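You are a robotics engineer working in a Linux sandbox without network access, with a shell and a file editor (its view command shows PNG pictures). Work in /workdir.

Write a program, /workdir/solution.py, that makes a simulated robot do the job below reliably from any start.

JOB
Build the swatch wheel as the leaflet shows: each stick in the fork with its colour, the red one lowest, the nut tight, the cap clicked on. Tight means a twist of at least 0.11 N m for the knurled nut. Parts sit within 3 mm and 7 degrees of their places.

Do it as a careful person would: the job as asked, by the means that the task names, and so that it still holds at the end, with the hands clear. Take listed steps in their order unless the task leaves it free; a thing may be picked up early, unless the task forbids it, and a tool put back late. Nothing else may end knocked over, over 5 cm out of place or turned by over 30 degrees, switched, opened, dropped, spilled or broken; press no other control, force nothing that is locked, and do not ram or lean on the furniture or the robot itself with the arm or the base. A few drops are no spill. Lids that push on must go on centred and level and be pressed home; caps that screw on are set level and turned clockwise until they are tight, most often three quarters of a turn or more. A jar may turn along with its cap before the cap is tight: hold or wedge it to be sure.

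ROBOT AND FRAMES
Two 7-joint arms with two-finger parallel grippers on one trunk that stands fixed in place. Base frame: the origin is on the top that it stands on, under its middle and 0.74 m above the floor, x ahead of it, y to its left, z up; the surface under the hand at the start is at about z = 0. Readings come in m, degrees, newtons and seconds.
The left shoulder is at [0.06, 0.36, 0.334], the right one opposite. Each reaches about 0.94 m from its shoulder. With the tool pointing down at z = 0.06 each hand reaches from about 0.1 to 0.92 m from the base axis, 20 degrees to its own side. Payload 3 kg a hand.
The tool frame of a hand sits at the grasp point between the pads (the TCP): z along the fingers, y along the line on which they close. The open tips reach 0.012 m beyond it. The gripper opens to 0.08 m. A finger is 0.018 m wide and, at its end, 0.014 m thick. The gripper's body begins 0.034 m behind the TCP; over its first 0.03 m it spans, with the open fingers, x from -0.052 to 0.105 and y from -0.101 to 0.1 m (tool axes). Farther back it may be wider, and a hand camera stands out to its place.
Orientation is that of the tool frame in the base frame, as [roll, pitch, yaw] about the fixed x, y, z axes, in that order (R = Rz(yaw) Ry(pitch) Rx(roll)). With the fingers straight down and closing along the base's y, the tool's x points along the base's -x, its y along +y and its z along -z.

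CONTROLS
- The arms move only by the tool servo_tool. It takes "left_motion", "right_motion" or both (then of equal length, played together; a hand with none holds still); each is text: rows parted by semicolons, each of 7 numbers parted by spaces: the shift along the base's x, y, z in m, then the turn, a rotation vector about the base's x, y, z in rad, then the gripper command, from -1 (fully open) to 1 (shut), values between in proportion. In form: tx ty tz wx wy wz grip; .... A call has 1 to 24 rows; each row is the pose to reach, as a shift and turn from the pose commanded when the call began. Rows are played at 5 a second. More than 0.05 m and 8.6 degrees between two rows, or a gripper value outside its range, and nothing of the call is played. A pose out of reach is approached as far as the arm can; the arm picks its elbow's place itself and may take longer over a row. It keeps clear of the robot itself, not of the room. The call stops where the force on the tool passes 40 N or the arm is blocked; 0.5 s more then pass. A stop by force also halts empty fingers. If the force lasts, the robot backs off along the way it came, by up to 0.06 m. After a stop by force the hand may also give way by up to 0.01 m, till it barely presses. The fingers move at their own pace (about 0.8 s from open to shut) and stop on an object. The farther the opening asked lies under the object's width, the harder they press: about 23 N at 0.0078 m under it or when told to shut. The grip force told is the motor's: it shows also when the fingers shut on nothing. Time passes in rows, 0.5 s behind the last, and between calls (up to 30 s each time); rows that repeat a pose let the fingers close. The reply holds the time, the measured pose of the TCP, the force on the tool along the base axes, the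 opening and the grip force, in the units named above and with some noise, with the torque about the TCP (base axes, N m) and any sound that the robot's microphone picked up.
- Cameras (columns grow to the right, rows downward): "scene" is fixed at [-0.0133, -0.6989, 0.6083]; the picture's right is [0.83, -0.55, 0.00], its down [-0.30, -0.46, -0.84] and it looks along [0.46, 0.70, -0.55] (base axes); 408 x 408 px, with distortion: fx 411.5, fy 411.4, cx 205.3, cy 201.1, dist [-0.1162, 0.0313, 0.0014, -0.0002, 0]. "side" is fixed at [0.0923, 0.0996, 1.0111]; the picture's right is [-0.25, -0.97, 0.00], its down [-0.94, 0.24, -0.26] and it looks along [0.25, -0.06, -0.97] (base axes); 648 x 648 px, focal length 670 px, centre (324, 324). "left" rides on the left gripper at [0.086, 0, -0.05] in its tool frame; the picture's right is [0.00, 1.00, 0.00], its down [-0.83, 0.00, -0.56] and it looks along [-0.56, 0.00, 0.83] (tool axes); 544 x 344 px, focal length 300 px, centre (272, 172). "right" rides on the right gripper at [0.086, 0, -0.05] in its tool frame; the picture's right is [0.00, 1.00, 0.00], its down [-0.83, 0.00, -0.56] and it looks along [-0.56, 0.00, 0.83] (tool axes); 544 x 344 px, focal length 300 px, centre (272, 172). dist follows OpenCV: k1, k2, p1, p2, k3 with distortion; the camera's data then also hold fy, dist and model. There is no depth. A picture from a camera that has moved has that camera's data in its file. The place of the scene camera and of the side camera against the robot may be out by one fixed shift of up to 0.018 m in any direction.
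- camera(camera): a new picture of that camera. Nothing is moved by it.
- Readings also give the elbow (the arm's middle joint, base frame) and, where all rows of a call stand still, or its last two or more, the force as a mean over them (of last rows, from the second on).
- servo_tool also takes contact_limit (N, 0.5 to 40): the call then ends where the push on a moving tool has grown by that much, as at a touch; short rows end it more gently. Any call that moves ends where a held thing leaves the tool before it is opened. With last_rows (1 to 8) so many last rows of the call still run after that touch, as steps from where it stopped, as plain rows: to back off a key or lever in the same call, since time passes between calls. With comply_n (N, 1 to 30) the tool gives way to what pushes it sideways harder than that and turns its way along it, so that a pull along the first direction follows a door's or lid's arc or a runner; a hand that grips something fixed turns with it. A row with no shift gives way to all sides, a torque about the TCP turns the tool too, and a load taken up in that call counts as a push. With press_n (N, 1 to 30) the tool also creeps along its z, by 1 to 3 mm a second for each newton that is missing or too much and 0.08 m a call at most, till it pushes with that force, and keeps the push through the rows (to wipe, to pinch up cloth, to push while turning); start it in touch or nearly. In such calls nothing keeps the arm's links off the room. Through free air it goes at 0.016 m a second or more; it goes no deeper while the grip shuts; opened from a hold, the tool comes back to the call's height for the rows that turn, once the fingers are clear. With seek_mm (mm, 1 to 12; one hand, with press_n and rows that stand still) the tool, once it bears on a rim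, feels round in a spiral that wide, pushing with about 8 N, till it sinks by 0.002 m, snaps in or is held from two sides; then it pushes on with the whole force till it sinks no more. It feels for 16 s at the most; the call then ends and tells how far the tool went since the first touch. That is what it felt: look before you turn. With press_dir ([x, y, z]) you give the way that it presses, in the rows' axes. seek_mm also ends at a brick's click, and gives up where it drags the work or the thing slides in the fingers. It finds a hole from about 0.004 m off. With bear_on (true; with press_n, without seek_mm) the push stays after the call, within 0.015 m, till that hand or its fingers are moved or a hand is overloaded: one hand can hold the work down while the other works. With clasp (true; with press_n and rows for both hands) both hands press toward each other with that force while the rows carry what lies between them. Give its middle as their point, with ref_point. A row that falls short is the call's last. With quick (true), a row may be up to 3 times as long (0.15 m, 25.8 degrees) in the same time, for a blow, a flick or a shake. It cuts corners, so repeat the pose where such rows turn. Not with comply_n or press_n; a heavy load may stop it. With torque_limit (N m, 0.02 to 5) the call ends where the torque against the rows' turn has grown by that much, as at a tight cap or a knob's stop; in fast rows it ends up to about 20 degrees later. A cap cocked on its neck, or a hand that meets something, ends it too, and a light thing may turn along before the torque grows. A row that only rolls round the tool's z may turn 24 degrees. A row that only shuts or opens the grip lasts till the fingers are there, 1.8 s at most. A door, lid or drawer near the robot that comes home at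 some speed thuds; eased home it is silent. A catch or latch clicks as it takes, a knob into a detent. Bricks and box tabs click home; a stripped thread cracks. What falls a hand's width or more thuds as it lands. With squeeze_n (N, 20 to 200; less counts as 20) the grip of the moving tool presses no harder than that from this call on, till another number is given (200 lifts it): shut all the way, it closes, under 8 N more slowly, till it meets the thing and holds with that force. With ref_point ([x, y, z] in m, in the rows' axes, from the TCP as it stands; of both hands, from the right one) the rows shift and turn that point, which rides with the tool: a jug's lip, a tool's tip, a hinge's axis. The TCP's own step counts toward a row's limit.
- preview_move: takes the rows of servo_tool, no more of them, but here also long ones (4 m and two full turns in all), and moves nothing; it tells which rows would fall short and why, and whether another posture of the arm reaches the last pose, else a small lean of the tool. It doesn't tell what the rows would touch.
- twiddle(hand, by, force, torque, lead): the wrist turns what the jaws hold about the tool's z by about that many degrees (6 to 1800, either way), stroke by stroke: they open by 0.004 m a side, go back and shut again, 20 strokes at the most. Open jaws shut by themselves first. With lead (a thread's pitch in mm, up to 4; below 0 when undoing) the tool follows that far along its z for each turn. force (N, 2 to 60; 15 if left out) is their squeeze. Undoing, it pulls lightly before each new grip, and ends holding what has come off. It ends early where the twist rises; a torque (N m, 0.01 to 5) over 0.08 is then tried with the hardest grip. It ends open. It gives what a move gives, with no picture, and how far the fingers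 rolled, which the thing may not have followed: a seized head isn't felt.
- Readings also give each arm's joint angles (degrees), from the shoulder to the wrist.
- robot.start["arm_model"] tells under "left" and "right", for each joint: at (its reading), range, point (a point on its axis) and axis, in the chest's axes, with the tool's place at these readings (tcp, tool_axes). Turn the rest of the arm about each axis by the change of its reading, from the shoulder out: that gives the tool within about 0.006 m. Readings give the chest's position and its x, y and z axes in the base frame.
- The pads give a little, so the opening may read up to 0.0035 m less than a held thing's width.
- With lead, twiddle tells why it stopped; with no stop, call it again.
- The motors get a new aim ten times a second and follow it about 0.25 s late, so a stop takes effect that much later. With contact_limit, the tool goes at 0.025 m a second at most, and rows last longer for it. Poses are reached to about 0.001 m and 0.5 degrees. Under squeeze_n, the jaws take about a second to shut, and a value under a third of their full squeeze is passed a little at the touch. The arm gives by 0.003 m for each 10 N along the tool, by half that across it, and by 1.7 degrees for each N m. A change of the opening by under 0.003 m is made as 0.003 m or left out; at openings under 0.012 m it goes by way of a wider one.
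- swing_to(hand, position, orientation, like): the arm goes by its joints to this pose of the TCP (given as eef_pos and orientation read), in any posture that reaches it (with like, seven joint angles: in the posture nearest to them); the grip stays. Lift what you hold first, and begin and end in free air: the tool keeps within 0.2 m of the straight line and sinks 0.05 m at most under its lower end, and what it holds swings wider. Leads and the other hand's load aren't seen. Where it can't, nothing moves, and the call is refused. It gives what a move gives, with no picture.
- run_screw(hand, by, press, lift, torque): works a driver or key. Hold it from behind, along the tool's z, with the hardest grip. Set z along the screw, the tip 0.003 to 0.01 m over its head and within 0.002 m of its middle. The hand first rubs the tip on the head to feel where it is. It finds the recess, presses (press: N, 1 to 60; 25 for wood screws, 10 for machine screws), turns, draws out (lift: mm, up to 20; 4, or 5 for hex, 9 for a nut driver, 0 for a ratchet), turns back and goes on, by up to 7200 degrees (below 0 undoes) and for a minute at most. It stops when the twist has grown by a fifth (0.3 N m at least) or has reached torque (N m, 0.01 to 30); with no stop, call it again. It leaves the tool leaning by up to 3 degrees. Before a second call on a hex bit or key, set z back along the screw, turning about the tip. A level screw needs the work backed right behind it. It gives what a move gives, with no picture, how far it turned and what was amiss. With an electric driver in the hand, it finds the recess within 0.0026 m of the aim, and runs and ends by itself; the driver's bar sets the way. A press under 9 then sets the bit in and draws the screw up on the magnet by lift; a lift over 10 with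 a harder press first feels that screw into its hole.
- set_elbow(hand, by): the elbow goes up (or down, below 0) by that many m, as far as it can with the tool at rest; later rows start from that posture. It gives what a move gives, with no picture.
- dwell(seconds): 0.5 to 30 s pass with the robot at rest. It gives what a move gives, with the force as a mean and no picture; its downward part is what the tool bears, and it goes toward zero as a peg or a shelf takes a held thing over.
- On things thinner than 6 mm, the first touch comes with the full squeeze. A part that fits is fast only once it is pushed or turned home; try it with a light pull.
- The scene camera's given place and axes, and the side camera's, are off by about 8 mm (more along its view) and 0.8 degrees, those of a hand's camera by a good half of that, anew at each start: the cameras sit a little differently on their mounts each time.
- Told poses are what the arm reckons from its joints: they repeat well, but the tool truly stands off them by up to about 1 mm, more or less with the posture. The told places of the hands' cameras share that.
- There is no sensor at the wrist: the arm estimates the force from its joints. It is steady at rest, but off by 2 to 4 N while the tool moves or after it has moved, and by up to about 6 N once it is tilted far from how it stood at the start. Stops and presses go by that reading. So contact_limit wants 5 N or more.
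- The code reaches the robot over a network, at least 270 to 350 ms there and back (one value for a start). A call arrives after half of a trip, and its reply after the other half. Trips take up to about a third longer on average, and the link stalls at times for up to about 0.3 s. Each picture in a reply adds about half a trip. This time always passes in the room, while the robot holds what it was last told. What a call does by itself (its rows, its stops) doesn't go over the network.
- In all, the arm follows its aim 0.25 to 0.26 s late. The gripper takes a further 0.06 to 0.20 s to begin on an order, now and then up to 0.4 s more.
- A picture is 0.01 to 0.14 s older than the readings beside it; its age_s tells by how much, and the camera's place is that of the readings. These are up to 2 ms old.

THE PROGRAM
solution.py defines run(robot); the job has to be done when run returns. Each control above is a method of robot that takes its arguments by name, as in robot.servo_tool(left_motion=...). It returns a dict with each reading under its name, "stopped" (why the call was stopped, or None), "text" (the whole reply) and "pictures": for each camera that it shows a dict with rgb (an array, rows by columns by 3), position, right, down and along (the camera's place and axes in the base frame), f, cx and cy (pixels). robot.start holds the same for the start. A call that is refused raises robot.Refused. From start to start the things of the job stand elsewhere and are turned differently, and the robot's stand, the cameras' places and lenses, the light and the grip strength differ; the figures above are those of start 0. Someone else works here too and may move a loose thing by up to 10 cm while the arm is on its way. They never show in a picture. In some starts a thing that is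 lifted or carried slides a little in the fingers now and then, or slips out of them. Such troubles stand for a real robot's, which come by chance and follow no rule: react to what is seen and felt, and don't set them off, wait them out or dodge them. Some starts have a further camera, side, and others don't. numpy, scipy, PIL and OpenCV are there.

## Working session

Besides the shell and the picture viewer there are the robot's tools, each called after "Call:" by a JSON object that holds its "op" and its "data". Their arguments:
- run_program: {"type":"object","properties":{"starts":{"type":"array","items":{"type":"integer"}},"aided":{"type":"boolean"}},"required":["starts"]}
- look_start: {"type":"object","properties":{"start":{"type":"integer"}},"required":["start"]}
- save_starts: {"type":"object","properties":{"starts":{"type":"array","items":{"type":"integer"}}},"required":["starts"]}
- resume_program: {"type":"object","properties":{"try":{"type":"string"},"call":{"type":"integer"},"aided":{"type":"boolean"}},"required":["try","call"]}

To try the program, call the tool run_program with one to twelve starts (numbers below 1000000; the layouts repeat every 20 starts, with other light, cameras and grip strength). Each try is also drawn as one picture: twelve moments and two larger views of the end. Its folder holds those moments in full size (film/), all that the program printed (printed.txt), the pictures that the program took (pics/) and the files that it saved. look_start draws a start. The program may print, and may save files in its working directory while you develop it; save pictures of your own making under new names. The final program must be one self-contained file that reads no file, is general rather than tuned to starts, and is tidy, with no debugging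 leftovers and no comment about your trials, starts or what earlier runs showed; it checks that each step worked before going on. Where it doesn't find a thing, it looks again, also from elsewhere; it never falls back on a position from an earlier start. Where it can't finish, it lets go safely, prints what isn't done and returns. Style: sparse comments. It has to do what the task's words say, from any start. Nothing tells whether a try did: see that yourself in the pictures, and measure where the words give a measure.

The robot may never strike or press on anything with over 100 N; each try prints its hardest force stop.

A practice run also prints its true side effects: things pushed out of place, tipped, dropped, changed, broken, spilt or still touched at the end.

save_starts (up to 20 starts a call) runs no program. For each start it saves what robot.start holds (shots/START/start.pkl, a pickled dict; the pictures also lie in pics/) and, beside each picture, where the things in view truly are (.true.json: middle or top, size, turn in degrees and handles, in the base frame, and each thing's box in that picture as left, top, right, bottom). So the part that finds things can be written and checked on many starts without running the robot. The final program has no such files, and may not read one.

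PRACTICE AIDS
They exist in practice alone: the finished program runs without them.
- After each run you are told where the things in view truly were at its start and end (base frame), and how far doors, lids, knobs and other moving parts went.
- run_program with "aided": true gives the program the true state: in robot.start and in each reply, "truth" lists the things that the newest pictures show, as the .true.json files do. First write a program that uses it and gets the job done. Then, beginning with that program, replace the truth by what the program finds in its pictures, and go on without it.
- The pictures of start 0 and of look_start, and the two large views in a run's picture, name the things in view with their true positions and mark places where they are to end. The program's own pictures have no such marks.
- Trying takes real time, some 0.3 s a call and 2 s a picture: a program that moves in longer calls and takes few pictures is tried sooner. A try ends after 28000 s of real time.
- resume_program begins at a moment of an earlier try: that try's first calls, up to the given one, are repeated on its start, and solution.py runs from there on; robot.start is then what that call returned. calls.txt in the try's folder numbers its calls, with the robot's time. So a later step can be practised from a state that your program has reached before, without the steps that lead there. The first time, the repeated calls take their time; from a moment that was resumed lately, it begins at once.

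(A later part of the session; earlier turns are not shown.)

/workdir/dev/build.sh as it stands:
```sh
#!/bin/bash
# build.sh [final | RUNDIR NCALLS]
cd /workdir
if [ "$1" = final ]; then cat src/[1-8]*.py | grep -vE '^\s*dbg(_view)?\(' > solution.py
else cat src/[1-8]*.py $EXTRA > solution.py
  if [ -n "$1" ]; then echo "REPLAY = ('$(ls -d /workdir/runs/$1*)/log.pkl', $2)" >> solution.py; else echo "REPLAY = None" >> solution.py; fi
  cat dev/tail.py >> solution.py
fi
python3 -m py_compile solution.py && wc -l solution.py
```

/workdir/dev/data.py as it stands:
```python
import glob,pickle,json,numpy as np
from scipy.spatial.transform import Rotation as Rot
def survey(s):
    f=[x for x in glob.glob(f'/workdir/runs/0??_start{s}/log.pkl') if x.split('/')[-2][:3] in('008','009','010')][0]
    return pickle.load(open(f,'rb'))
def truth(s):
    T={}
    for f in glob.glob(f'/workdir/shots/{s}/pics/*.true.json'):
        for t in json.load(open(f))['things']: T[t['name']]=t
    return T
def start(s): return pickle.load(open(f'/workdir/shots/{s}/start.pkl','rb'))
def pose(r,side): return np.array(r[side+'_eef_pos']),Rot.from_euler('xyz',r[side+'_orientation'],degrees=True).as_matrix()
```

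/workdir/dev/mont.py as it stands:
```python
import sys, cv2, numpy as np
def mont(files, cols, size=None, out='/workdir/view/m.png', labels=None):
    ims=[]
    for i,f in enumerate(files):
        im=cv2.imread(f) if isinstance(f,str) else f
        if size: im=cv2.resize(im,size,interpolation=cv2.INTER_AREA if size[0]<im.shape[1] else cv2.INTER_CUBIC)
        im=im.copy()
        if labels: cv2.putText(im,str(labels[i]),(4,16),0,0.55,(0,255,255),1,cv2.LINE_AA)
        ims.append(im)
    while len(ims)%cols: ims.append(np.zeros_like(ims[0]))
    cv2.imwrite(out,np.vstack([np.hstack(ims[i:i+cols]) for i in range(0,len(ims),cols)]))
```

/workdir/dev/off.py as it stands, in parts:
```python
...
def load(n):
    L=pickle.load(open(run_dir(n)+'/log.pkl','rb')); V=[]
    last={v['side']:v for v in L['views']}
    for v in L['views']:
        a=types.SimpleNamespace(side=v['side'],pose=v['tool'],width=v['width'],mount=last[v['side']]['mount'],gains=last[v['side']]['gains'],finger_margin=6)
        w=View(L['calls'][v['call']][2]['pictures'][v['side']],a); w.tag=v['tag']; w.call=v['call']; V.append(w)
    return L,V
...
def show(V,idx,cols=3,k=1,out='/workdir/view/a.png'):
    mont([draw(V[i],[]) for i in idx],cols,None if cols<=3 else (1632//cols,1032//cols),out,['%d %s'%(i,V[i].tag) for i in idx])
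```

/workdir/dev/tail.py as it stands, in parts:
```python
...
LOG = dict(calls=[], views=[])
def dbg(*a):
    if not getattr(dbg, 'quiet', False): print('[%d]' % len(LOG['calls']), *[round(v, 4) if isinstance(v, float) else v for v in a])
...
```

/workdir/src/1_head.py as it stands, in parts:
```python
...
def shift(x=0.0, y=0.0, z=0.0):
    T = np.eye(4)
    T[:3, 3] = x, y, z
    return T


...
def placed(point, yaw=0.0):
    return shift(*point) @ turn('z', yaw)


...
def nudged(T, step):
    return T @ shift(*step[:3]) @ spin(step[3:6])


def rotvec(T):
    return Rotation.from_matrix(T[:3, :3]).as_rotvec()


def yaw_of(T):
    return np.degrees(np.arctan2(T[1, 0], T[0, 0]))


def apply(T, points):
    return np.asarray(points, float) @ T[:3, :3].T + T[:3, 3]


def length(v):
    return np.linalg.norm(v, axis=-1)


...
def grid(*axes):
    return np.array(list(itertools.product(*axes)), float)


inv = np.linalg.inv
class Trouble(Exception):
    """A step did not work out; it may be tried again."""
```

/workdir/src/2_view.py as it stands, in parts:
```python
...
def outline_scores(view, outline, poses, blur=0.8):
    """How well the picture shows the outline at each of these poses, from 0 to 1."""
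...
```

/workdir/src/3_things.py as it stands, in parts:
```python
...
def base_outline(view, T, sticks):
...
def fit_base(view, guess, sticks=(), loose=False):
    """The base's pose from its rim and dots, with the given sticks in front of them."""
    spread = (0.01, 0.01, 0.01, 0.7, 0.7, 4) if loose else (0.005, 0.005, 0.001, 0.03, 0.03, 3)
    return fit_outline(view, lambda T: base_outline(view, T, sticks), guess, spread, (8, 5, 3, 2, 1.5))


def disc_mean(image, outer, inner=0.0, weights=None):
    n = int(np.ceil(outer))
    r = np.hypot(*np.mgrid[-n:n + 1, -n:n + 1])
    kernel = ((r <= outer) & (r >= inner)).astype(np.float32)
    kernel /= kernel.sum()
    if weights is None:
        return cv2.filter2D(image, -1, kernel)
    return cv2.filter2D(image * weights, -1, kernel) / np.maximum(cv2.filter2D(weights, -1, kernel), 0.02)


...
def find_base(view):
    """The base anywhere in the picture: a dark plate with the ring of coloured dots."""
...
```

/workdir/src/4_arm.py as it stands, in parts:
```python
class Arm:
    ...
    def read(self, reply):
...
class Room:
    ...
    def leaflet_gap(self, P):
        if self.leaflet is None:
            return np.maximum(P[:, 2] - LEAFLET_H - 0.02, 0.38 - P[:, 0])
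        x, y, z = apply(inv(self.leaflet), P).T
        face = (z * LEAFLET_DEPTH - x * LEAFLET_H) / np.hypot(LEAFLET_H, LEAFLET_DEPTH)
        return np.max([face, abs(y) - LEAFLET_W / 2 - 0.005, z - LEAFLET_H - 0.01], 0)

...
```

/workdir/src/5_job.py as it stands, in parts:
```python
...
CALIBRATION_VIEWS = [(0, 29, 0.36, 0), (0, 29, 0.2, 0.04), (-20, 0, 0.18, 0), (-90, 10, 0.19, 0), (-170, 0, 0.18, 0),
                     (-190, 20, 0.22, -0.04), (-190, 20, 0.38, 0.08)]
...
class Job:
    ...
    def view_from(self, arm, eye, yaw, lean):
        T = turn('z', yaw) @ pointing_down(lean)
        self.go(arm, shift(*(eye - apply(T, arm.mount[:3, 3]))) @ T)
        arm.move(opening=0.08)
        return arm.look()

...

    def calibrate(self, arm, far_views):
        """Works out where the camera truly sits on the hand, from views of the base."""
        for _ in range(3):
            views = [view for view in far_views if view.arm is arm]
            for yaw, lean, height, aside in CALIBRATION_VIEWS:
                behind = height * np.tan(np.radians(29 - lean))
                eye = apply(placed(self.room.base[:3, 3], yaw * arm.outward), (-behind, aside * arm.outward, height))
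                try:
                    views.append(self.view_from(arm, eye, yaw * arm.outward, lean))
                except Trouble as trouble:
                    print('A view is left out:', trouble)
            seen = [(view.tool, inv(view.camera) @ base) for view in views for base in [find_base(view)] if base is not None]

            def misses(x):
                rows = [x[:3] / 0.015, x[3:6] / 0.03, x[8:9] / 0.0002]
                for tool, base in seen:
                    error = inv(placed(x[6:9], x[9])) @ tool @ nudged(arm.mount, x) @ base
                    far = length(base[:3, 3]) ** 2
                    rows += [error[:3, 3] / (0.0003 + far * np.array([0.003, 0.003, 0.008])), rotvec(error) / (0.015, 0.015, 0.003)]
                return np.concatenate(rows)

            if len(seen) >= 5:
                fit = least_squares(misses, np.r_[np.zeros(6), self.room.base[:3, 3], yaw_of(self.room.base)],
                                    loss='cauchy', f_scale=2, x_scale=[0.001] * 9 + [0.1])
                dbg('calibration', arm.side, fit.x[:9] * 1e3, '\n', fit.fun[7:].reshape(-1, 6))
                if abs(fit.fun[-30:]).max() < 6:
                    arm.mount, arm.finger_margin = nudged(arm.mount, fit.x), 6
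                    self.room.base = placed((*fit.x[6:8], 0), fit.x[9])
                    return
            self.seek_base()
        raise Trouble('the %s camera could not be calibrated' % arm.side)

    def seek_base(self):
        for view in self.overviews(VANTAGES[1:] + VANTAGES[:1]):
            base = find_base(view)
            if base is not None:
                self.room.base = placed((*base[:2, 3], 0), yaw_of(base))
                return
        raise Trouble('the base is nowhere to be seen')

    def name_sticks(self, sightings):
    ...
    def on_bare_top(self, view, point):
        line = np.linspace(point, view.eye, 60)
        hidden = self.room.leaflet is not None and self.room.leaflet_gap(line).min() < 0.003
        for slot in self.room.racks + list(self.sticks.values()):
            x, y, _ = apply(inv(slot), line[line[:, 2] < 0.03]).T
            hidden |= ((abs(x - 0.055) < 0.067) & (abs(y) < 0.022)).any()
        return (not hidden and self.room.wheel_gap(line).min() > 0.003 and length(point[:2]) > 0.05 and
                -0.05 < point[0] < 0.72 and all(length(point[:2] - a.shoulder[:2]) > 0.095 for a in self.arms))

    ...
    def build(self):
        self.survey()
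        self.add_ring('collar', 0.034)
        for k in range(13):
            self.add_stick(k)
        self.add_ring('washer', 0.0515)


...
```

Call:
{"op": "run_program", "data": {"starts": [0]}}

```text
start 0: the program ran to its end; ended at 115 s after 74 calls; force stops 0; side effects: none; picture: runs/013_start0/film.png
truly, at the start (base frame, m): hub collar middle [0.475, 0.249, 0.006], turned -8.0 degrees; red display stick middle [0.335, 0.25, 0.018], turned 20.0 degrees; orange display stick middle [0.39, -0.196, 0.018], turned -2.0 degrees; yellow display stick middle [0.301, 0.34, 0.018], turned 20.0 degrees; green display stick middle [0.357, 0.19, 0.018], turned 20.0 degrees; teal display stick middle [0.387, -0.26, 0.018], turned -2.0 degrees; blue display stick middle [0.324, 0.28, 0.018], turned 20.0 degrees; purple display stick middle [0.392, -0.164, 0.018], turned -2.0 degrees; pink display stick middle [0.385, -0.324, 0.018], turned -2.0 degrees; white display stick middle [0.346, 0.22, 0.018], turned 20.0 degrees; beige display stick middle [0.389, -0.228, 0.018], turned -2.0 degrees; brown display stick middle [0.313, 0.31, 0.018], turned 20.0 degrees; grey display stick middle [0.368, 0.16, 0.018], turned 20.0 degrees; black display stick middle [0.386, -0.292, 0.018], turned -2.0 degrees; hub washer middle [0.139, 0.234, 0.004], turned 62.0 degrees; knurled nut middle [0.35, -0.38, 0.006], turned -147.0 degrees
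truly, at the end (base frame, m): hub collar middle [0.475, 0.249, 0.006], turned -8.0 degrees; red display stick middle [0.335, 0.25, 0.018], turned 20.0 degrees; orange display stick middle [0.39, -0.196, 0.018], turned -2.0 degrees; yellow display stick middle [0.301, 0.34, 0.018], turned 20.0 degrees; green display stick middle [0.357, 0.19, 0.018], turned 20.0 degrees; teal display stick middle [0.387, -0.26, 0.018], turned -2.0 degrees; blue display stick middle [0.324, 0.28, 0.018], turned 20.0 degrees; purple display stick middle [0.392, -0.164, 0.018], turned -2.0 degrees; pink display stick middle [0.385, -0.324, 0.018], turned -2.0 degrees; white display stick middle [0.346, 0.22, 0.018], turned 20.0 degrees; beige display stick middle [0.389, -0.228, 0.018], turned -2.0 degrees; brown display stick middle [0.313, 0.31, 0.018], turned 20.0 degrees; grey display stick middle [0.368, 0.16, 0.018], turned 20.0 degrees; black display stick middle [0.386, -0.292, 0.018], turned -2.0 degrees; hub washer middle [0.139, 0.234, 0.004], turned 62.0 degrees; knurled nut middle [0.35, -0.38, 0.006], turned -147.0 degrees
w 0.0799 F [1.4 2.  2.6] q [ 35.5  16.1   3.8 131.6  20.4  57.2  24.4] 
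[58]   l [371.4  44.  115.1] w 0.0799 F [1.5 2.1 2.3] q [ 35.5  16.    3.8 131.7  20.3  57.2  24.5] 
[59] view 16 view_from
[60]   l [307.3   9.2 129.5] w 0.0799 F [0.6 1.8 0.3] q [ 54.    2.9   0.8 151.1  -0.3  25.9  35.3] 
[61]   l [307.5   9.2 129.3] w 0.0799 F [0.7 1.8 0.3] q [ 53.9   3.    0.8 151.   -0.1  26.1  35.1] 
[62] view 17 view_from
[63]   l [320.5  -5.9 125.9] w 0.0799 F [-0.5  1.   0.8] q [ 55.4   8.5   0.4 141.4  -9.2  38.7 -26.7] 
[64]   l [320.3  -6.  125.9] w 0.0799 F [-0.6  1.1  0.5] q [ 55.4   8.5   0.4 141.4  -9.2  38.7 -26.6] 
[65] view 18 view_from
[66]   l [334.4   7.2 130. ] w 0.0799 F [-0.8 -1.  -1.3] q [  43.4    5.2    8.5  147.7   -1.8   27.2 -116.5] 
[67]   l [334.4   7.2 130. ] w 0.0799 F [-0.8 -1.  -1.4] q [  43.4    5.3    8.5  147.6   -1.8   27.2 -116.4] 
[68] view 19 view_from
[69]   l [298.8  49.2 143.1] w 0.0799 F [-0.8  0.2 -0.6] q [ 42.   -5.4   6.6 161.4 -56.2  14.3 -87.6] 
[70]   l [299.1  49.1 143.1] w 0.0799 F [-0.7  0.3 -0.7] q [ 42.1  -5.4   6.6 161.4 -55.9  14.3 -87.9] 
[71] view 20 view_from
[72]   l [303.  -73.2 303.4] w 0.0799 F [2.  0.4 0.7] q [  59.6  -11.5    4.6  139.6  -22.6   42.2 -110.3] 
[73]   l [303.4 -73.  303. ] w 0.0799 F [1.8 0.5 0.9] q [  59.5  -11.5    4.6  139.7  -22.7   42.1 -110.3] 
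[74] view 21 view_from
[74] calibration left [ -3.45  -4.23  -7.31  -7.77  -2.46  -0.14 319.72  -0.83   0.01] 
 [[ 0.11 -3.28  1.04 -0.61  0.22 -0.05]
 [ 0.29  0.07  1.51 -0.3   0.13  0.15]
 [-0.06  0.24  0.79  0.    0.32  0.24]
 [-0.26  0.17 -2.52  0.02 -0.5  -0.28]
 [ 0.25 -0.1   0.89  0.49  0.21 -0.08]]
[74] leaflet [ 0.51 -0.    0.  ] 2.0
[74] found {'white': array([293.98, 199.87,  17.11]), 'yellow': array([249.95, 319.15,  16.96]), 'red': array([282.93, 229.59,  16.88]), 'beige': array([ 333.02, -225.66,   17.09]), 'orange': array([ 334.47, -193.72,   17.02]), 'pink': array([ 329.25, -321.25,   17.  ]), 'purple': array([ 333.57, -161.73,   16.91]), 'blue': array([271.89, 259.5 ,  16.9 ]), 'black': array([ 330.58, -289.48,   17.  ]), 'green': array([304.8 , 169.96,  16.93]), 'grey': array([315.96, 140.11,  16.98]), 'teal': array([ 331.58, -257.69,   17.07]), 'brown': array([259.72, 288.3 ,  16.95]), 'collar': array([ 526.55, -170.65,    0.03]), 'washer': array([140.43, 230.74,  -0.03]), 'nut': array([ 350.68, -380.15,   -0.05]), 'cap': array([ 165.27, -119.05,    8.46])}
Not finished: no grasp for the collar
calls 74 views 22 cpu 17
```

```bash
cd /workdir; python3 - <<'E'
s=open('src/3_things.py').read()
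s=s.replace('''def disc_mean(''','''def find_base_near(view, guess, sticks=(), loose=False):
    poses = [shift(*step) @ guess for step in grid(*[np.arange(-8, 9) * 0.003] * 2, [0])]
    scores = outline_scores(view, base_outline(view, guess, sticks), poses, 2.0)
    return fit_base(view, poses[scores.argmax()], sticks, loose)


def disc_mean(''')
open('src/3_things.py','w').write(s)
s=open('src/5_job.py').read()
a=s.index("    def calibrate("); b=s.index("    def seek_base(")
s=s[:a]+'''    def calibrate(self, arm, far_views):
        """Works out where the camera truly sits on the hand, from views of the base."""
        told = arm.mount

        def misses(x):
            rows = [x[:3] / 0.01, x[3:6] / 0.015, x[8:9] / 0.0002]
            for tool, base in seen:
                error = inv(placed(x[6:9], x[9])) @ tool @ nudged(told, x) @ base
                far = length(base[:3, 3]) ** 2
                rows += [error[:3, 3] / (0.0003 + far * np.array([0.003, 0.003, 0.008])),
                         rotvec(error) / (0.015, 0.015, 0.003)]
            return np.concatenate(rows)

        def close_views():
            for yaw, lean, height, aside in CALIBRATION_VIEWS:
                behind = height * np.tan(np.radians(29 - lean))
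                eye = apply(placed(self.room.base[:3, 3], yaw * arm.outward), (-behind, aside * arm.outward, height))
                try:
                    yield self.view_from(arm, eye, yaw * arm.outward, lean)
                except Trouble as trouble:
                    print('A view is left out:', trouble)

        for _ in range(3):
            seen, arm.mount = [], told
            for view in itertools.chain([v for v in far_views if v.arm is arm], close_views()):
                base = find_base(view)
                if base is None and seen:
                    base, share = find_base_near(view, self.room.base, loose=True)
                    base = base if share > 0.7 else None
                if base is not None:
                    seen.append((view.tool, inv(view.camera) @ base))
                    fit = least_squares(misses, np.r_[np.zeros(6), self.room.base[:3, 3], yaw_of(self.room.base)],
                                        loss='soft_l1', x_scale=[0.001] * 9 + [0.1])
                    arm.mount, self.room.base = nudged(told, fit.x), placed((*fit.x[6:8], 0), fit.x[9])
            if len(seen) >= 5:
                dbg('calibration', arm.side, fit.x[:9] * 1e3, '\\n', fit.fun[7:].reshape(-1, 6))
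                if abs(fit.fun[7:]).max() < 8:
                    arm.finger_margin = 6
                    return
            far_views = []
            self.seek_base()
        raise Trouble('the %s camera could not be calibrated' % arm.side)

'''+s[b:]
s=s.replace("self.room.leaflet_gap(line).min() < 0.003","self.room.leaflet_gap(line).min() < 0.012")
open('src/5_job.py','w').write(s)
E
dev/build.sh
```

```text
1266 solution.py
```

Call:
{"op": "run_program", "data": {"starts": [0]}}

```text
start 0: the program ran to its end; ended at 466 s after 318 calls; force stops 0; side effects: sw beige is still touched; picture: runs/014_start0/film.png
truly, at the start (base frame, m): hub collar middle [0.475, 0.249, 0.006], turned -8.0 degrees; red display stick middle [0.335, 0.25, 0.018], turned 20.0 degrees; orange display stick middle [0.39, -0.196, 0.018], turned -2.0 degrees; yellow display stick middle [0.301, 0.34, 0.018], turned 20.0 degrees; green display stick middle [0.357, 0.19, 0.018], turned 20.0 degrees; teal display stick middle [0.387, -0.26, 0.018], turned -2.0 degrees; blue display stick middle [0.324, 0.28, 0.018], turned 20.0 degrees; purple display stick middle [0.392, -0.164, 0.018], turned -2.0 degrees; pink display stick middle [0.385, -0.324, 0.018], turned -2.0 degrees; white display stick middle [0.346, 0.22, 0.018], turned 20.0 degrees; beige display stick middle [0.389, -0.228, 0.018], turned -2.0 degrees; brown display stick middle [0.313, 0.31, 0.018], turned 20.0 degrees; grey display stick middle [0.368, 0.16, 0.018], turned 20.0 degrees; black display stick middle [0.386, -0.292, 0.018], turned -2.0 degrees; hub washer middle [0.139, 0.234, 0.004], turned 62.0 degrees; knurled nut middle [0.35, -0.38, 0.006], turned -147.0 degrees
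truly, at the end (base frame, m): hub collar middle [0.319, -0.002, 0.018], turned 14.0 degrees; red display stick middle [0.265, -0.003, 0.026], turned -179.0 degrees; orange display stick middle [0.27, 0.023, 0.028], turned 154.0 degrees; yellow display stick middle [0.286, 0.044, 0.031], turned 126.0 degrees; green display stick middle [0.311, 0.054, 0.033], turned 98.0 degrees; teal display stick middle [0.339, 0.051, 0.035], turned 70.0 degrees; blue display stick middle [0.361, 0.037, 0.037], turned 43.0 degrees; purple display stick middle [0.374, 0.013, 0.039], turned 15.0 degrees; pink display stick middle [0.375, -0.013, 0.041], turned -13.0 degrees; white display stick middle [0.362, -0.038, 0.043], turned -41.0 degrees; beige display stick middle [0.34, -0.054, 0.074], turned -68.0 degrees; brown display stick middle [0.313, 0.31, 0.018], turned 20.0 degrees; grey display stick middle [0.368, 0.16, 0.018], turned 20.0 degrees; black display stick middle [0.386, -0.292, 0.018], turned -2.0 degrees; hub washer middle [0.139, 0.234, 0.004], turned 62.0 degrees; knurled nut middle [0.35, -0.38, 0.006], turned -147.0 degrees
] 0.7408
[296] hole [-0.15 -0.77 71.83]
[297]   l [350.3 -29.2  54.1] w 0.0102 F [-0.8  3.2  3.2] q [ 50.2  23.7   2.5 132.3   1.6  33.9  10.8] 
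[298] view 89 add_stick
[299]   l [349.7 -29.8  53.8] w 0.0178 F [-4.1 -0.1  4.7] q [ 50.3  23.7   2.6 132.3   1.4  33.8  10.6] 
[300]   l [350.  -29.4 125. ] w 0.0182 F [-0.3 -0.3  0.7] q [ 49.6  13.9   3.2 133.2   1.6  42.8  10.5] 
[301] view 90 add_stick
[301] base [318.86  -2.39  -0.3 ] [-0.   -0.    0.03] 0.9385
[301] seated [-0.19 -0.58  0.2 ] [-0.04 -0.59 -0.05] 0.8249
[301] PLAN beige left [0.04 0.   0.01] [ 61.91  34.75  -0.03 100.49  -0.09  44.71  59.5 ] [ 55.58  10.95   0.   140.66   0.    28.38 -12.65]
[302]   l [ 373.2 -226.9  124.7] w 0.0182 F [-0.6  2.1  0.8] q [ 62.8  34.8  -1.  100.4   0.5  44.8  59.1] 
[303]   l [ 373.4 -226.6  124.8] w 0.0182 F [-0.1  1.4  0.1] q [ 62.8  34.8  -1.  100.5   0.5  44.7  59. ] 
[304] view 91 take_stick
[304] stick beige [-0.99 -1.52  0.07] 0.9815 [0.92 0.82 0.63]
[305]   l [ 372.5 -228.    50.5] w 0.0182 F [0.4 0.9 1. ] q [62.6 43.  -0.7 98.9  0.4 38.  59.2] 
[306] view 92 take_stick
[306] stick beige [-0.38  0.33  0.12] 0.948 [0.8  0.71 0.59]
[307]   l [ 372.3 -228.1   25.6] w 0.0182 F [1.9 0.7 1.4] q [62.6 46.  -0.6 97.9  0.4 36.  59.2] 
[308]   l [ 372.3 -228.    25.6] w 0.0099 F [1.9 0.6 1.6] q [62.6 46.  -0.6 97.9  0.4 36.  59.2] 
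[309]   l [ 372.3 -227.5   50.5] w 0.0099 F [ 1.1 -0.1  1.9] q [62.6 42.9 -0.6 99.1  0.4 38.  59.2] 
[310]   l [ 371.9 -227.6  125.5] w 0.0099 F [0.9 1.5 0.8] q [ 62.5  34.7  -0.5 100.5   0.1  44.7  59.4] 
[311]   l [333.8 -39.4 123.4] w 0.0099 F [1.4 2.2 1.6] q [ 53.6  10.9   1.9 140.8  -0.9  28.1 -12.2] 
[312]   l [333.8 -39.6 123.3] w 0.0099 F [1.4 2.2 1.7] q [ 53.6  10.9   1.9 140.7  -0.8  28.1 -12.1] 
[313] view 93 thread_stick
[313] base [319.08  -2.41  -0.31] [-0.   -0.   -0.03] 0.8163
[314]   l [333.6 -39.5  92.4] w 0.0099 F [ 1.1  0.5 -1.4] q [ 53.5  15.5   1.9 140.5  -1.4  23.8 -11.7] 
[315] view 94 thread_stick
[315] held [ 0.15 -0.16 -0.92] [ 0.11 -0.3   0.07] 0.7779
[315] base [319.1   -2.48  -0.7 ] [-0.    0.    0.01] 0.7117
[316]   l [333.6 -39.5  89.5] w 0.0099 F [0.3 2.  0.5] q [ 53.3  16.1   2.1 140.1  -1.1  24.1 -12. ] 
[316] hover [ 0.43  0.01 81.24]
[317]   l [333.9 -39.6  81.3] w 0.0099 F [ 0.   1.7 -0.2] q [ 53.3  17.4   2.1 139.9  -1.2  23.  -11.9] 
[318] view 95 thread_stick
[318] held [0.52 0.03 0.23] [ 0.02  1.51 -0.15] 0.4657
Not finished: the stick is not in the fingers as it was
calls 318 views 96 cpu 20
```

```bash
cd /workdir
grep -E "PLAN|hover|hole|seated|held|base|part" runs/014*/printed.txt | cut -c1-100 | awk '{printf "%s ; ", $0} /seated|PLAN collar/{print ""}' | sed 's/\[[0-9]*\] //g; s/  */ /g' | cut -c1-520; cd dev; python3 - <<'E'
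from off import *
L,V=load('014'); ims=[]
show(V,[24,25,26,27,30,31,32,33,34,93,94,95],3)
E
```

```text
PLAN collar left 340 [ 15.48 8.99 0. 144.6 0. 26.4 -4.53] ; 
view 22 take_part ; part collar [474.67 248.18 -0.13] [ 0.79 -0. -0.12] 0.4716 ; view 23 take_part ; part collar [473.54 248.77 -0.38] [-1.13 0.59 -0.25] 0.5129 ; view 24 take_part ; held collar [-0.24 0.06 -1.21] [ 0.02 -0.17 -0. ] 0.68 ; base [319.34 -0.41 -0.06] [ 0.01 -0. 0.02] 0.8296 ; held collar [0.12 0.11 0.04] [0.05 1.46 0. ] 0.7053 ; held collar [ 0.17 -0.01 -0.05] [-0.02 1.41 0. ] 0.7525 ; base [319.36 -0.35 -0.22] [ 0.01 -0. -0. ] 0.8028 ; PLAN red left [0.05 0. 0.01] [ 13.1 -12.09 7.07 168.17 14.99 32.
PLAN orange left [0.04 0. 0.01] [ 60.46 30.69 -0.03 107.57 -0.1 41.68 57.87] [ 57.07 ; base [318.74 -1.53 -0.61] [0. 0. 0.17] 0.8862 ; held [-0.54 0.04 0.57] [-0.07 0.03 -0.09] 0.8453 ; base [318.77 -1.49 -1.12] [ 0. -0. 0.23] 0.6694 ; hover [-0.19 -0.28 81.03] ; held [-0.73 -0.09 0.91] [ 0.15 -1.89 -0.29] 0.5645 ; base [318.82 -1.59 -1.14] [ 0. 0. -0.01] 0.6964 ; hole [-0.67 0.18 73.97] ; base [319.19 -1.68 -0.6 ] [0. 0. 0.05] 0.8616 ; seated [ 0.07 -0.08 3.29] [0.01 1.5 0.03] 0.8754 ; 
PLAN yellow left [0.04 0. 0.01] [ -6.19 -14.06 7.19 168.65 12.48 44.77 10.57] [ 54.9 ; base [319.39 -1.62 0.04] [ 0. 0. -0.42] 0.9551 ; held [-0.28 -0. 0.34] [-0.1 0.46 -0.11] 0.9677 ; base [319.16 -1.38 -0.45] [ 0. -0. 0.04] 0.8451 ; hover [ 0.14 -0.41 80.73] ; held [0.02 0.03 1.05] [ 0.03 -0.74 -0.11] 0.7758 ; base [319.36 -1.76 -1.09] [ 0. -0. 0.05] 0.8214 ; hole [ 0.49 -0.49 75.22] ; base [319.37 -1.16 -0.05] [ 0. 0.01 -0.1 ] 0.9671 ; seated [ 0.08 -0.25 1.47] [0.04 0.35 0.23] 0.8541 ; 
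PLAN green left [0.04 0. 0.01] [ 32.07 -9.84 -0.03 168.46 0.01 21.38 52.46] [ -29.48 ; base [319.45 -0.94 -1.61] [0. 0. 0.44] 0.9093 ; held [-0.2 0.07 -0.29] [ 0.07 -0. -0.04] 0.8857 ; base [318.87 -1.15 -1.84] [ 0. 0. -0.22] 1.0 ; hover [-0.52 0.08 81. ] ; held [-0.59 -0.04 0.59] [-0.01 0.68 0.09] 0.7536 ; base [319.09 -0.83 -1.74] [-0. 0. -0.08] 1.0 ; hole [-0.99 -0.01 73.29] ; base [319.11 -1.02 -1.5 ] [0. 0. 0.28] 0.9163 ; seated [ 0.02 -0.08 3.24] [ 0.06 1.03 -0.52] 0.85 ; 
not seated ; 
PLAN teal left [0.04 0. 0.01] [58.26 43.63 2.46 83.84 7.86 58.14 53.13] [ 49.36 2.61 1 ; base [319.22 -1.93 -1.09] [ 0.01 -0. -0.32] 0.9394 ; held [-0.42 -0.01 0.16] [ 0.05 0.01 -0.04] 0.9748 ; base [319.22 -2.02 -1.07] [ 0. 0. -0.63] 0.94 ; hover [ 0.08 0.07 81.08] ; held [-0.32 -0.02 0.47] [-0.01 0.94 -0.03] 0.7388 ; base [319.34 -1.61 -1.51] [ 0. -0. 0.73] 0.907 ; hole [-0.55 -0.21 74.09] ; base [319.22 -1.74 -0.86] [ 0. -0. -0.01] 0.9495 ; seated [-0.24 -0. 2.48] [ 0.04 0.3 -0.58] 0.8289 ; 
not seated ; 
PLAN blue left [0.04 0. 0.01] [ 12.53 -9.61 -1.38 164.31 14.74 43.45 19.18] [ 42.89 6 ; base [319.12 -2.07 -0.63] [ 0.01 -0. -0.3 ] 0.9828 ; held [0.07 0.08 0.11] [ 0.02 0.21 -0.24] 1.0 ; base [319.32 -1.71 -1.06] [ 0. 0. -0.36] 0.8847 ; hover [ 0.1 -0.39 81.29] ; held [-0.04 0.04 0.59] [ 0.01 -0.34 -0.13] 0.7502 ; base [318.94 -2.05 -1.61] [0. 0. 0.1] 0.9643 ; hole [ 0.61 -0.5 73.93] ; base [319.21 -1.73 -0.6 ] [ 0. -0. 0.28] 0.9743 ; seated [-0.62 -0.02 -1.24] [-0.03 -0.83 0.17] 0.8022 ; 
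PLAN purple left [0.04 0. 0.01] [ 58.84 26.95 -0.02 114. -0.07 39. 56.36] [ 49.72 ; base [319.81 -1.88 -0.6 ] [ 0. -0. 0.03] 0.9464 ; held [ 0.02 0.02 -0.32] [ 0.17 0.01 -0.06] 0.9277 ; base [319.33 -1.94 -1.02] [ 0. -0. -0.35] 0.8158 ; hover [-0.29 -0.28 81.8 ] ; held [-0.72 -0.05 0.76] [-0.05 0.36 -0.03] 0.7246 ; base [319.42 -1.99 -1.17] [ 0. -0. 0.04] 0.8056 ; hole [-0.44 0.22 73.61] ; base [320.08 -2.1 -0.77] [ 0. -0. 0.33] 0.9667 ; seated [-0.05 -0.15 1.99] [ 0.04 0.15 -0.1 ] 0.8223 ; 
PLAN pink left [0.04 0. 0.01] [65.62 49.93 -0.03 73.43 -0.08 56.59 63.25] [ 51.12 9.98 0 ; base [319.47 -2.29 -0.59] [ 0. -0. -0.13] 0.9623 ; held [-0.03 -0.06 -0.02] [ 0.17 -0.08 -0.06] 0.8833 ; base [319.18 -2.16 -1.12] [ 0. -0. -0.39] 0.94 ; hover [ 0.28 0.09 80.96] ; held [-0.45 -0.04 0.37] [-0.18 1.08 0.01] 0.725 ; base [319.13 -2.18 -1.13] [ 0. -0. 0.05] 0.8125 ; hole [-0.78 -0.09 73.34] ; base [319.32 -2.15 -0.48] [-0. -0. 0.33] 0.9821 ; seated [-0.07 -0.34 1.4 ] [ 0.01 -0.05 -0.11] 0.7958 ; 
PLAN white left [0.04 0. 0.01] [ 26.17 -9.61 -1.7 165.74 12.96 31.57 33.54] [ 52.37 1 ; base [319.09 -2.23 -0.48] [-0. -0. 0.17] 0.9335 ; held [ 0.01 -0.18 -0.31] [ 0.07 -0.17 0.04] 0.871 ; base [318.86 -2.05 -1.32] [ 0. -0. -0.23] 0.875 ; hover [-0.1 0.74 81.16] ; held [ 0.12 -0.09 -0.21] [-0.07 -1.04 0.24] 0.6384 ; base [319.12 -2.13 -0.73] [-0. -0. 0.16] 0.7408 ; hole [-0.15 -0.77 71.83] ; base [318.86 -2.39 -0.3 ] [-0. -0. 0.03] 0.9385 ; seated [-0.19 -0.58 0.2 ] [-0.04 -0.59 -0.05] 0.8249 ; 
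PLAN beige left [0.04 0. 0.01] [ 61.91 34.75 -0.03 100.49 -0.09 44.71 59.5 ] [ 55.58 1 ; base [319.08 -2.41 -0.31] [-0. -0. -0.03] 0.8163 ; held [ 0.15 -0.16 -0.92] [ 0.11 -0.3 0.07] 0.7779 ; base [319.1 -2.48 -0.7 ] [-0. 0. 0.01] 0.7117 ; hover [ 0.43 0.01 81.24] ; held [0.52 0.03 0.23] [ 0.02 1.51 -0.15] 0.4657 ; 
```

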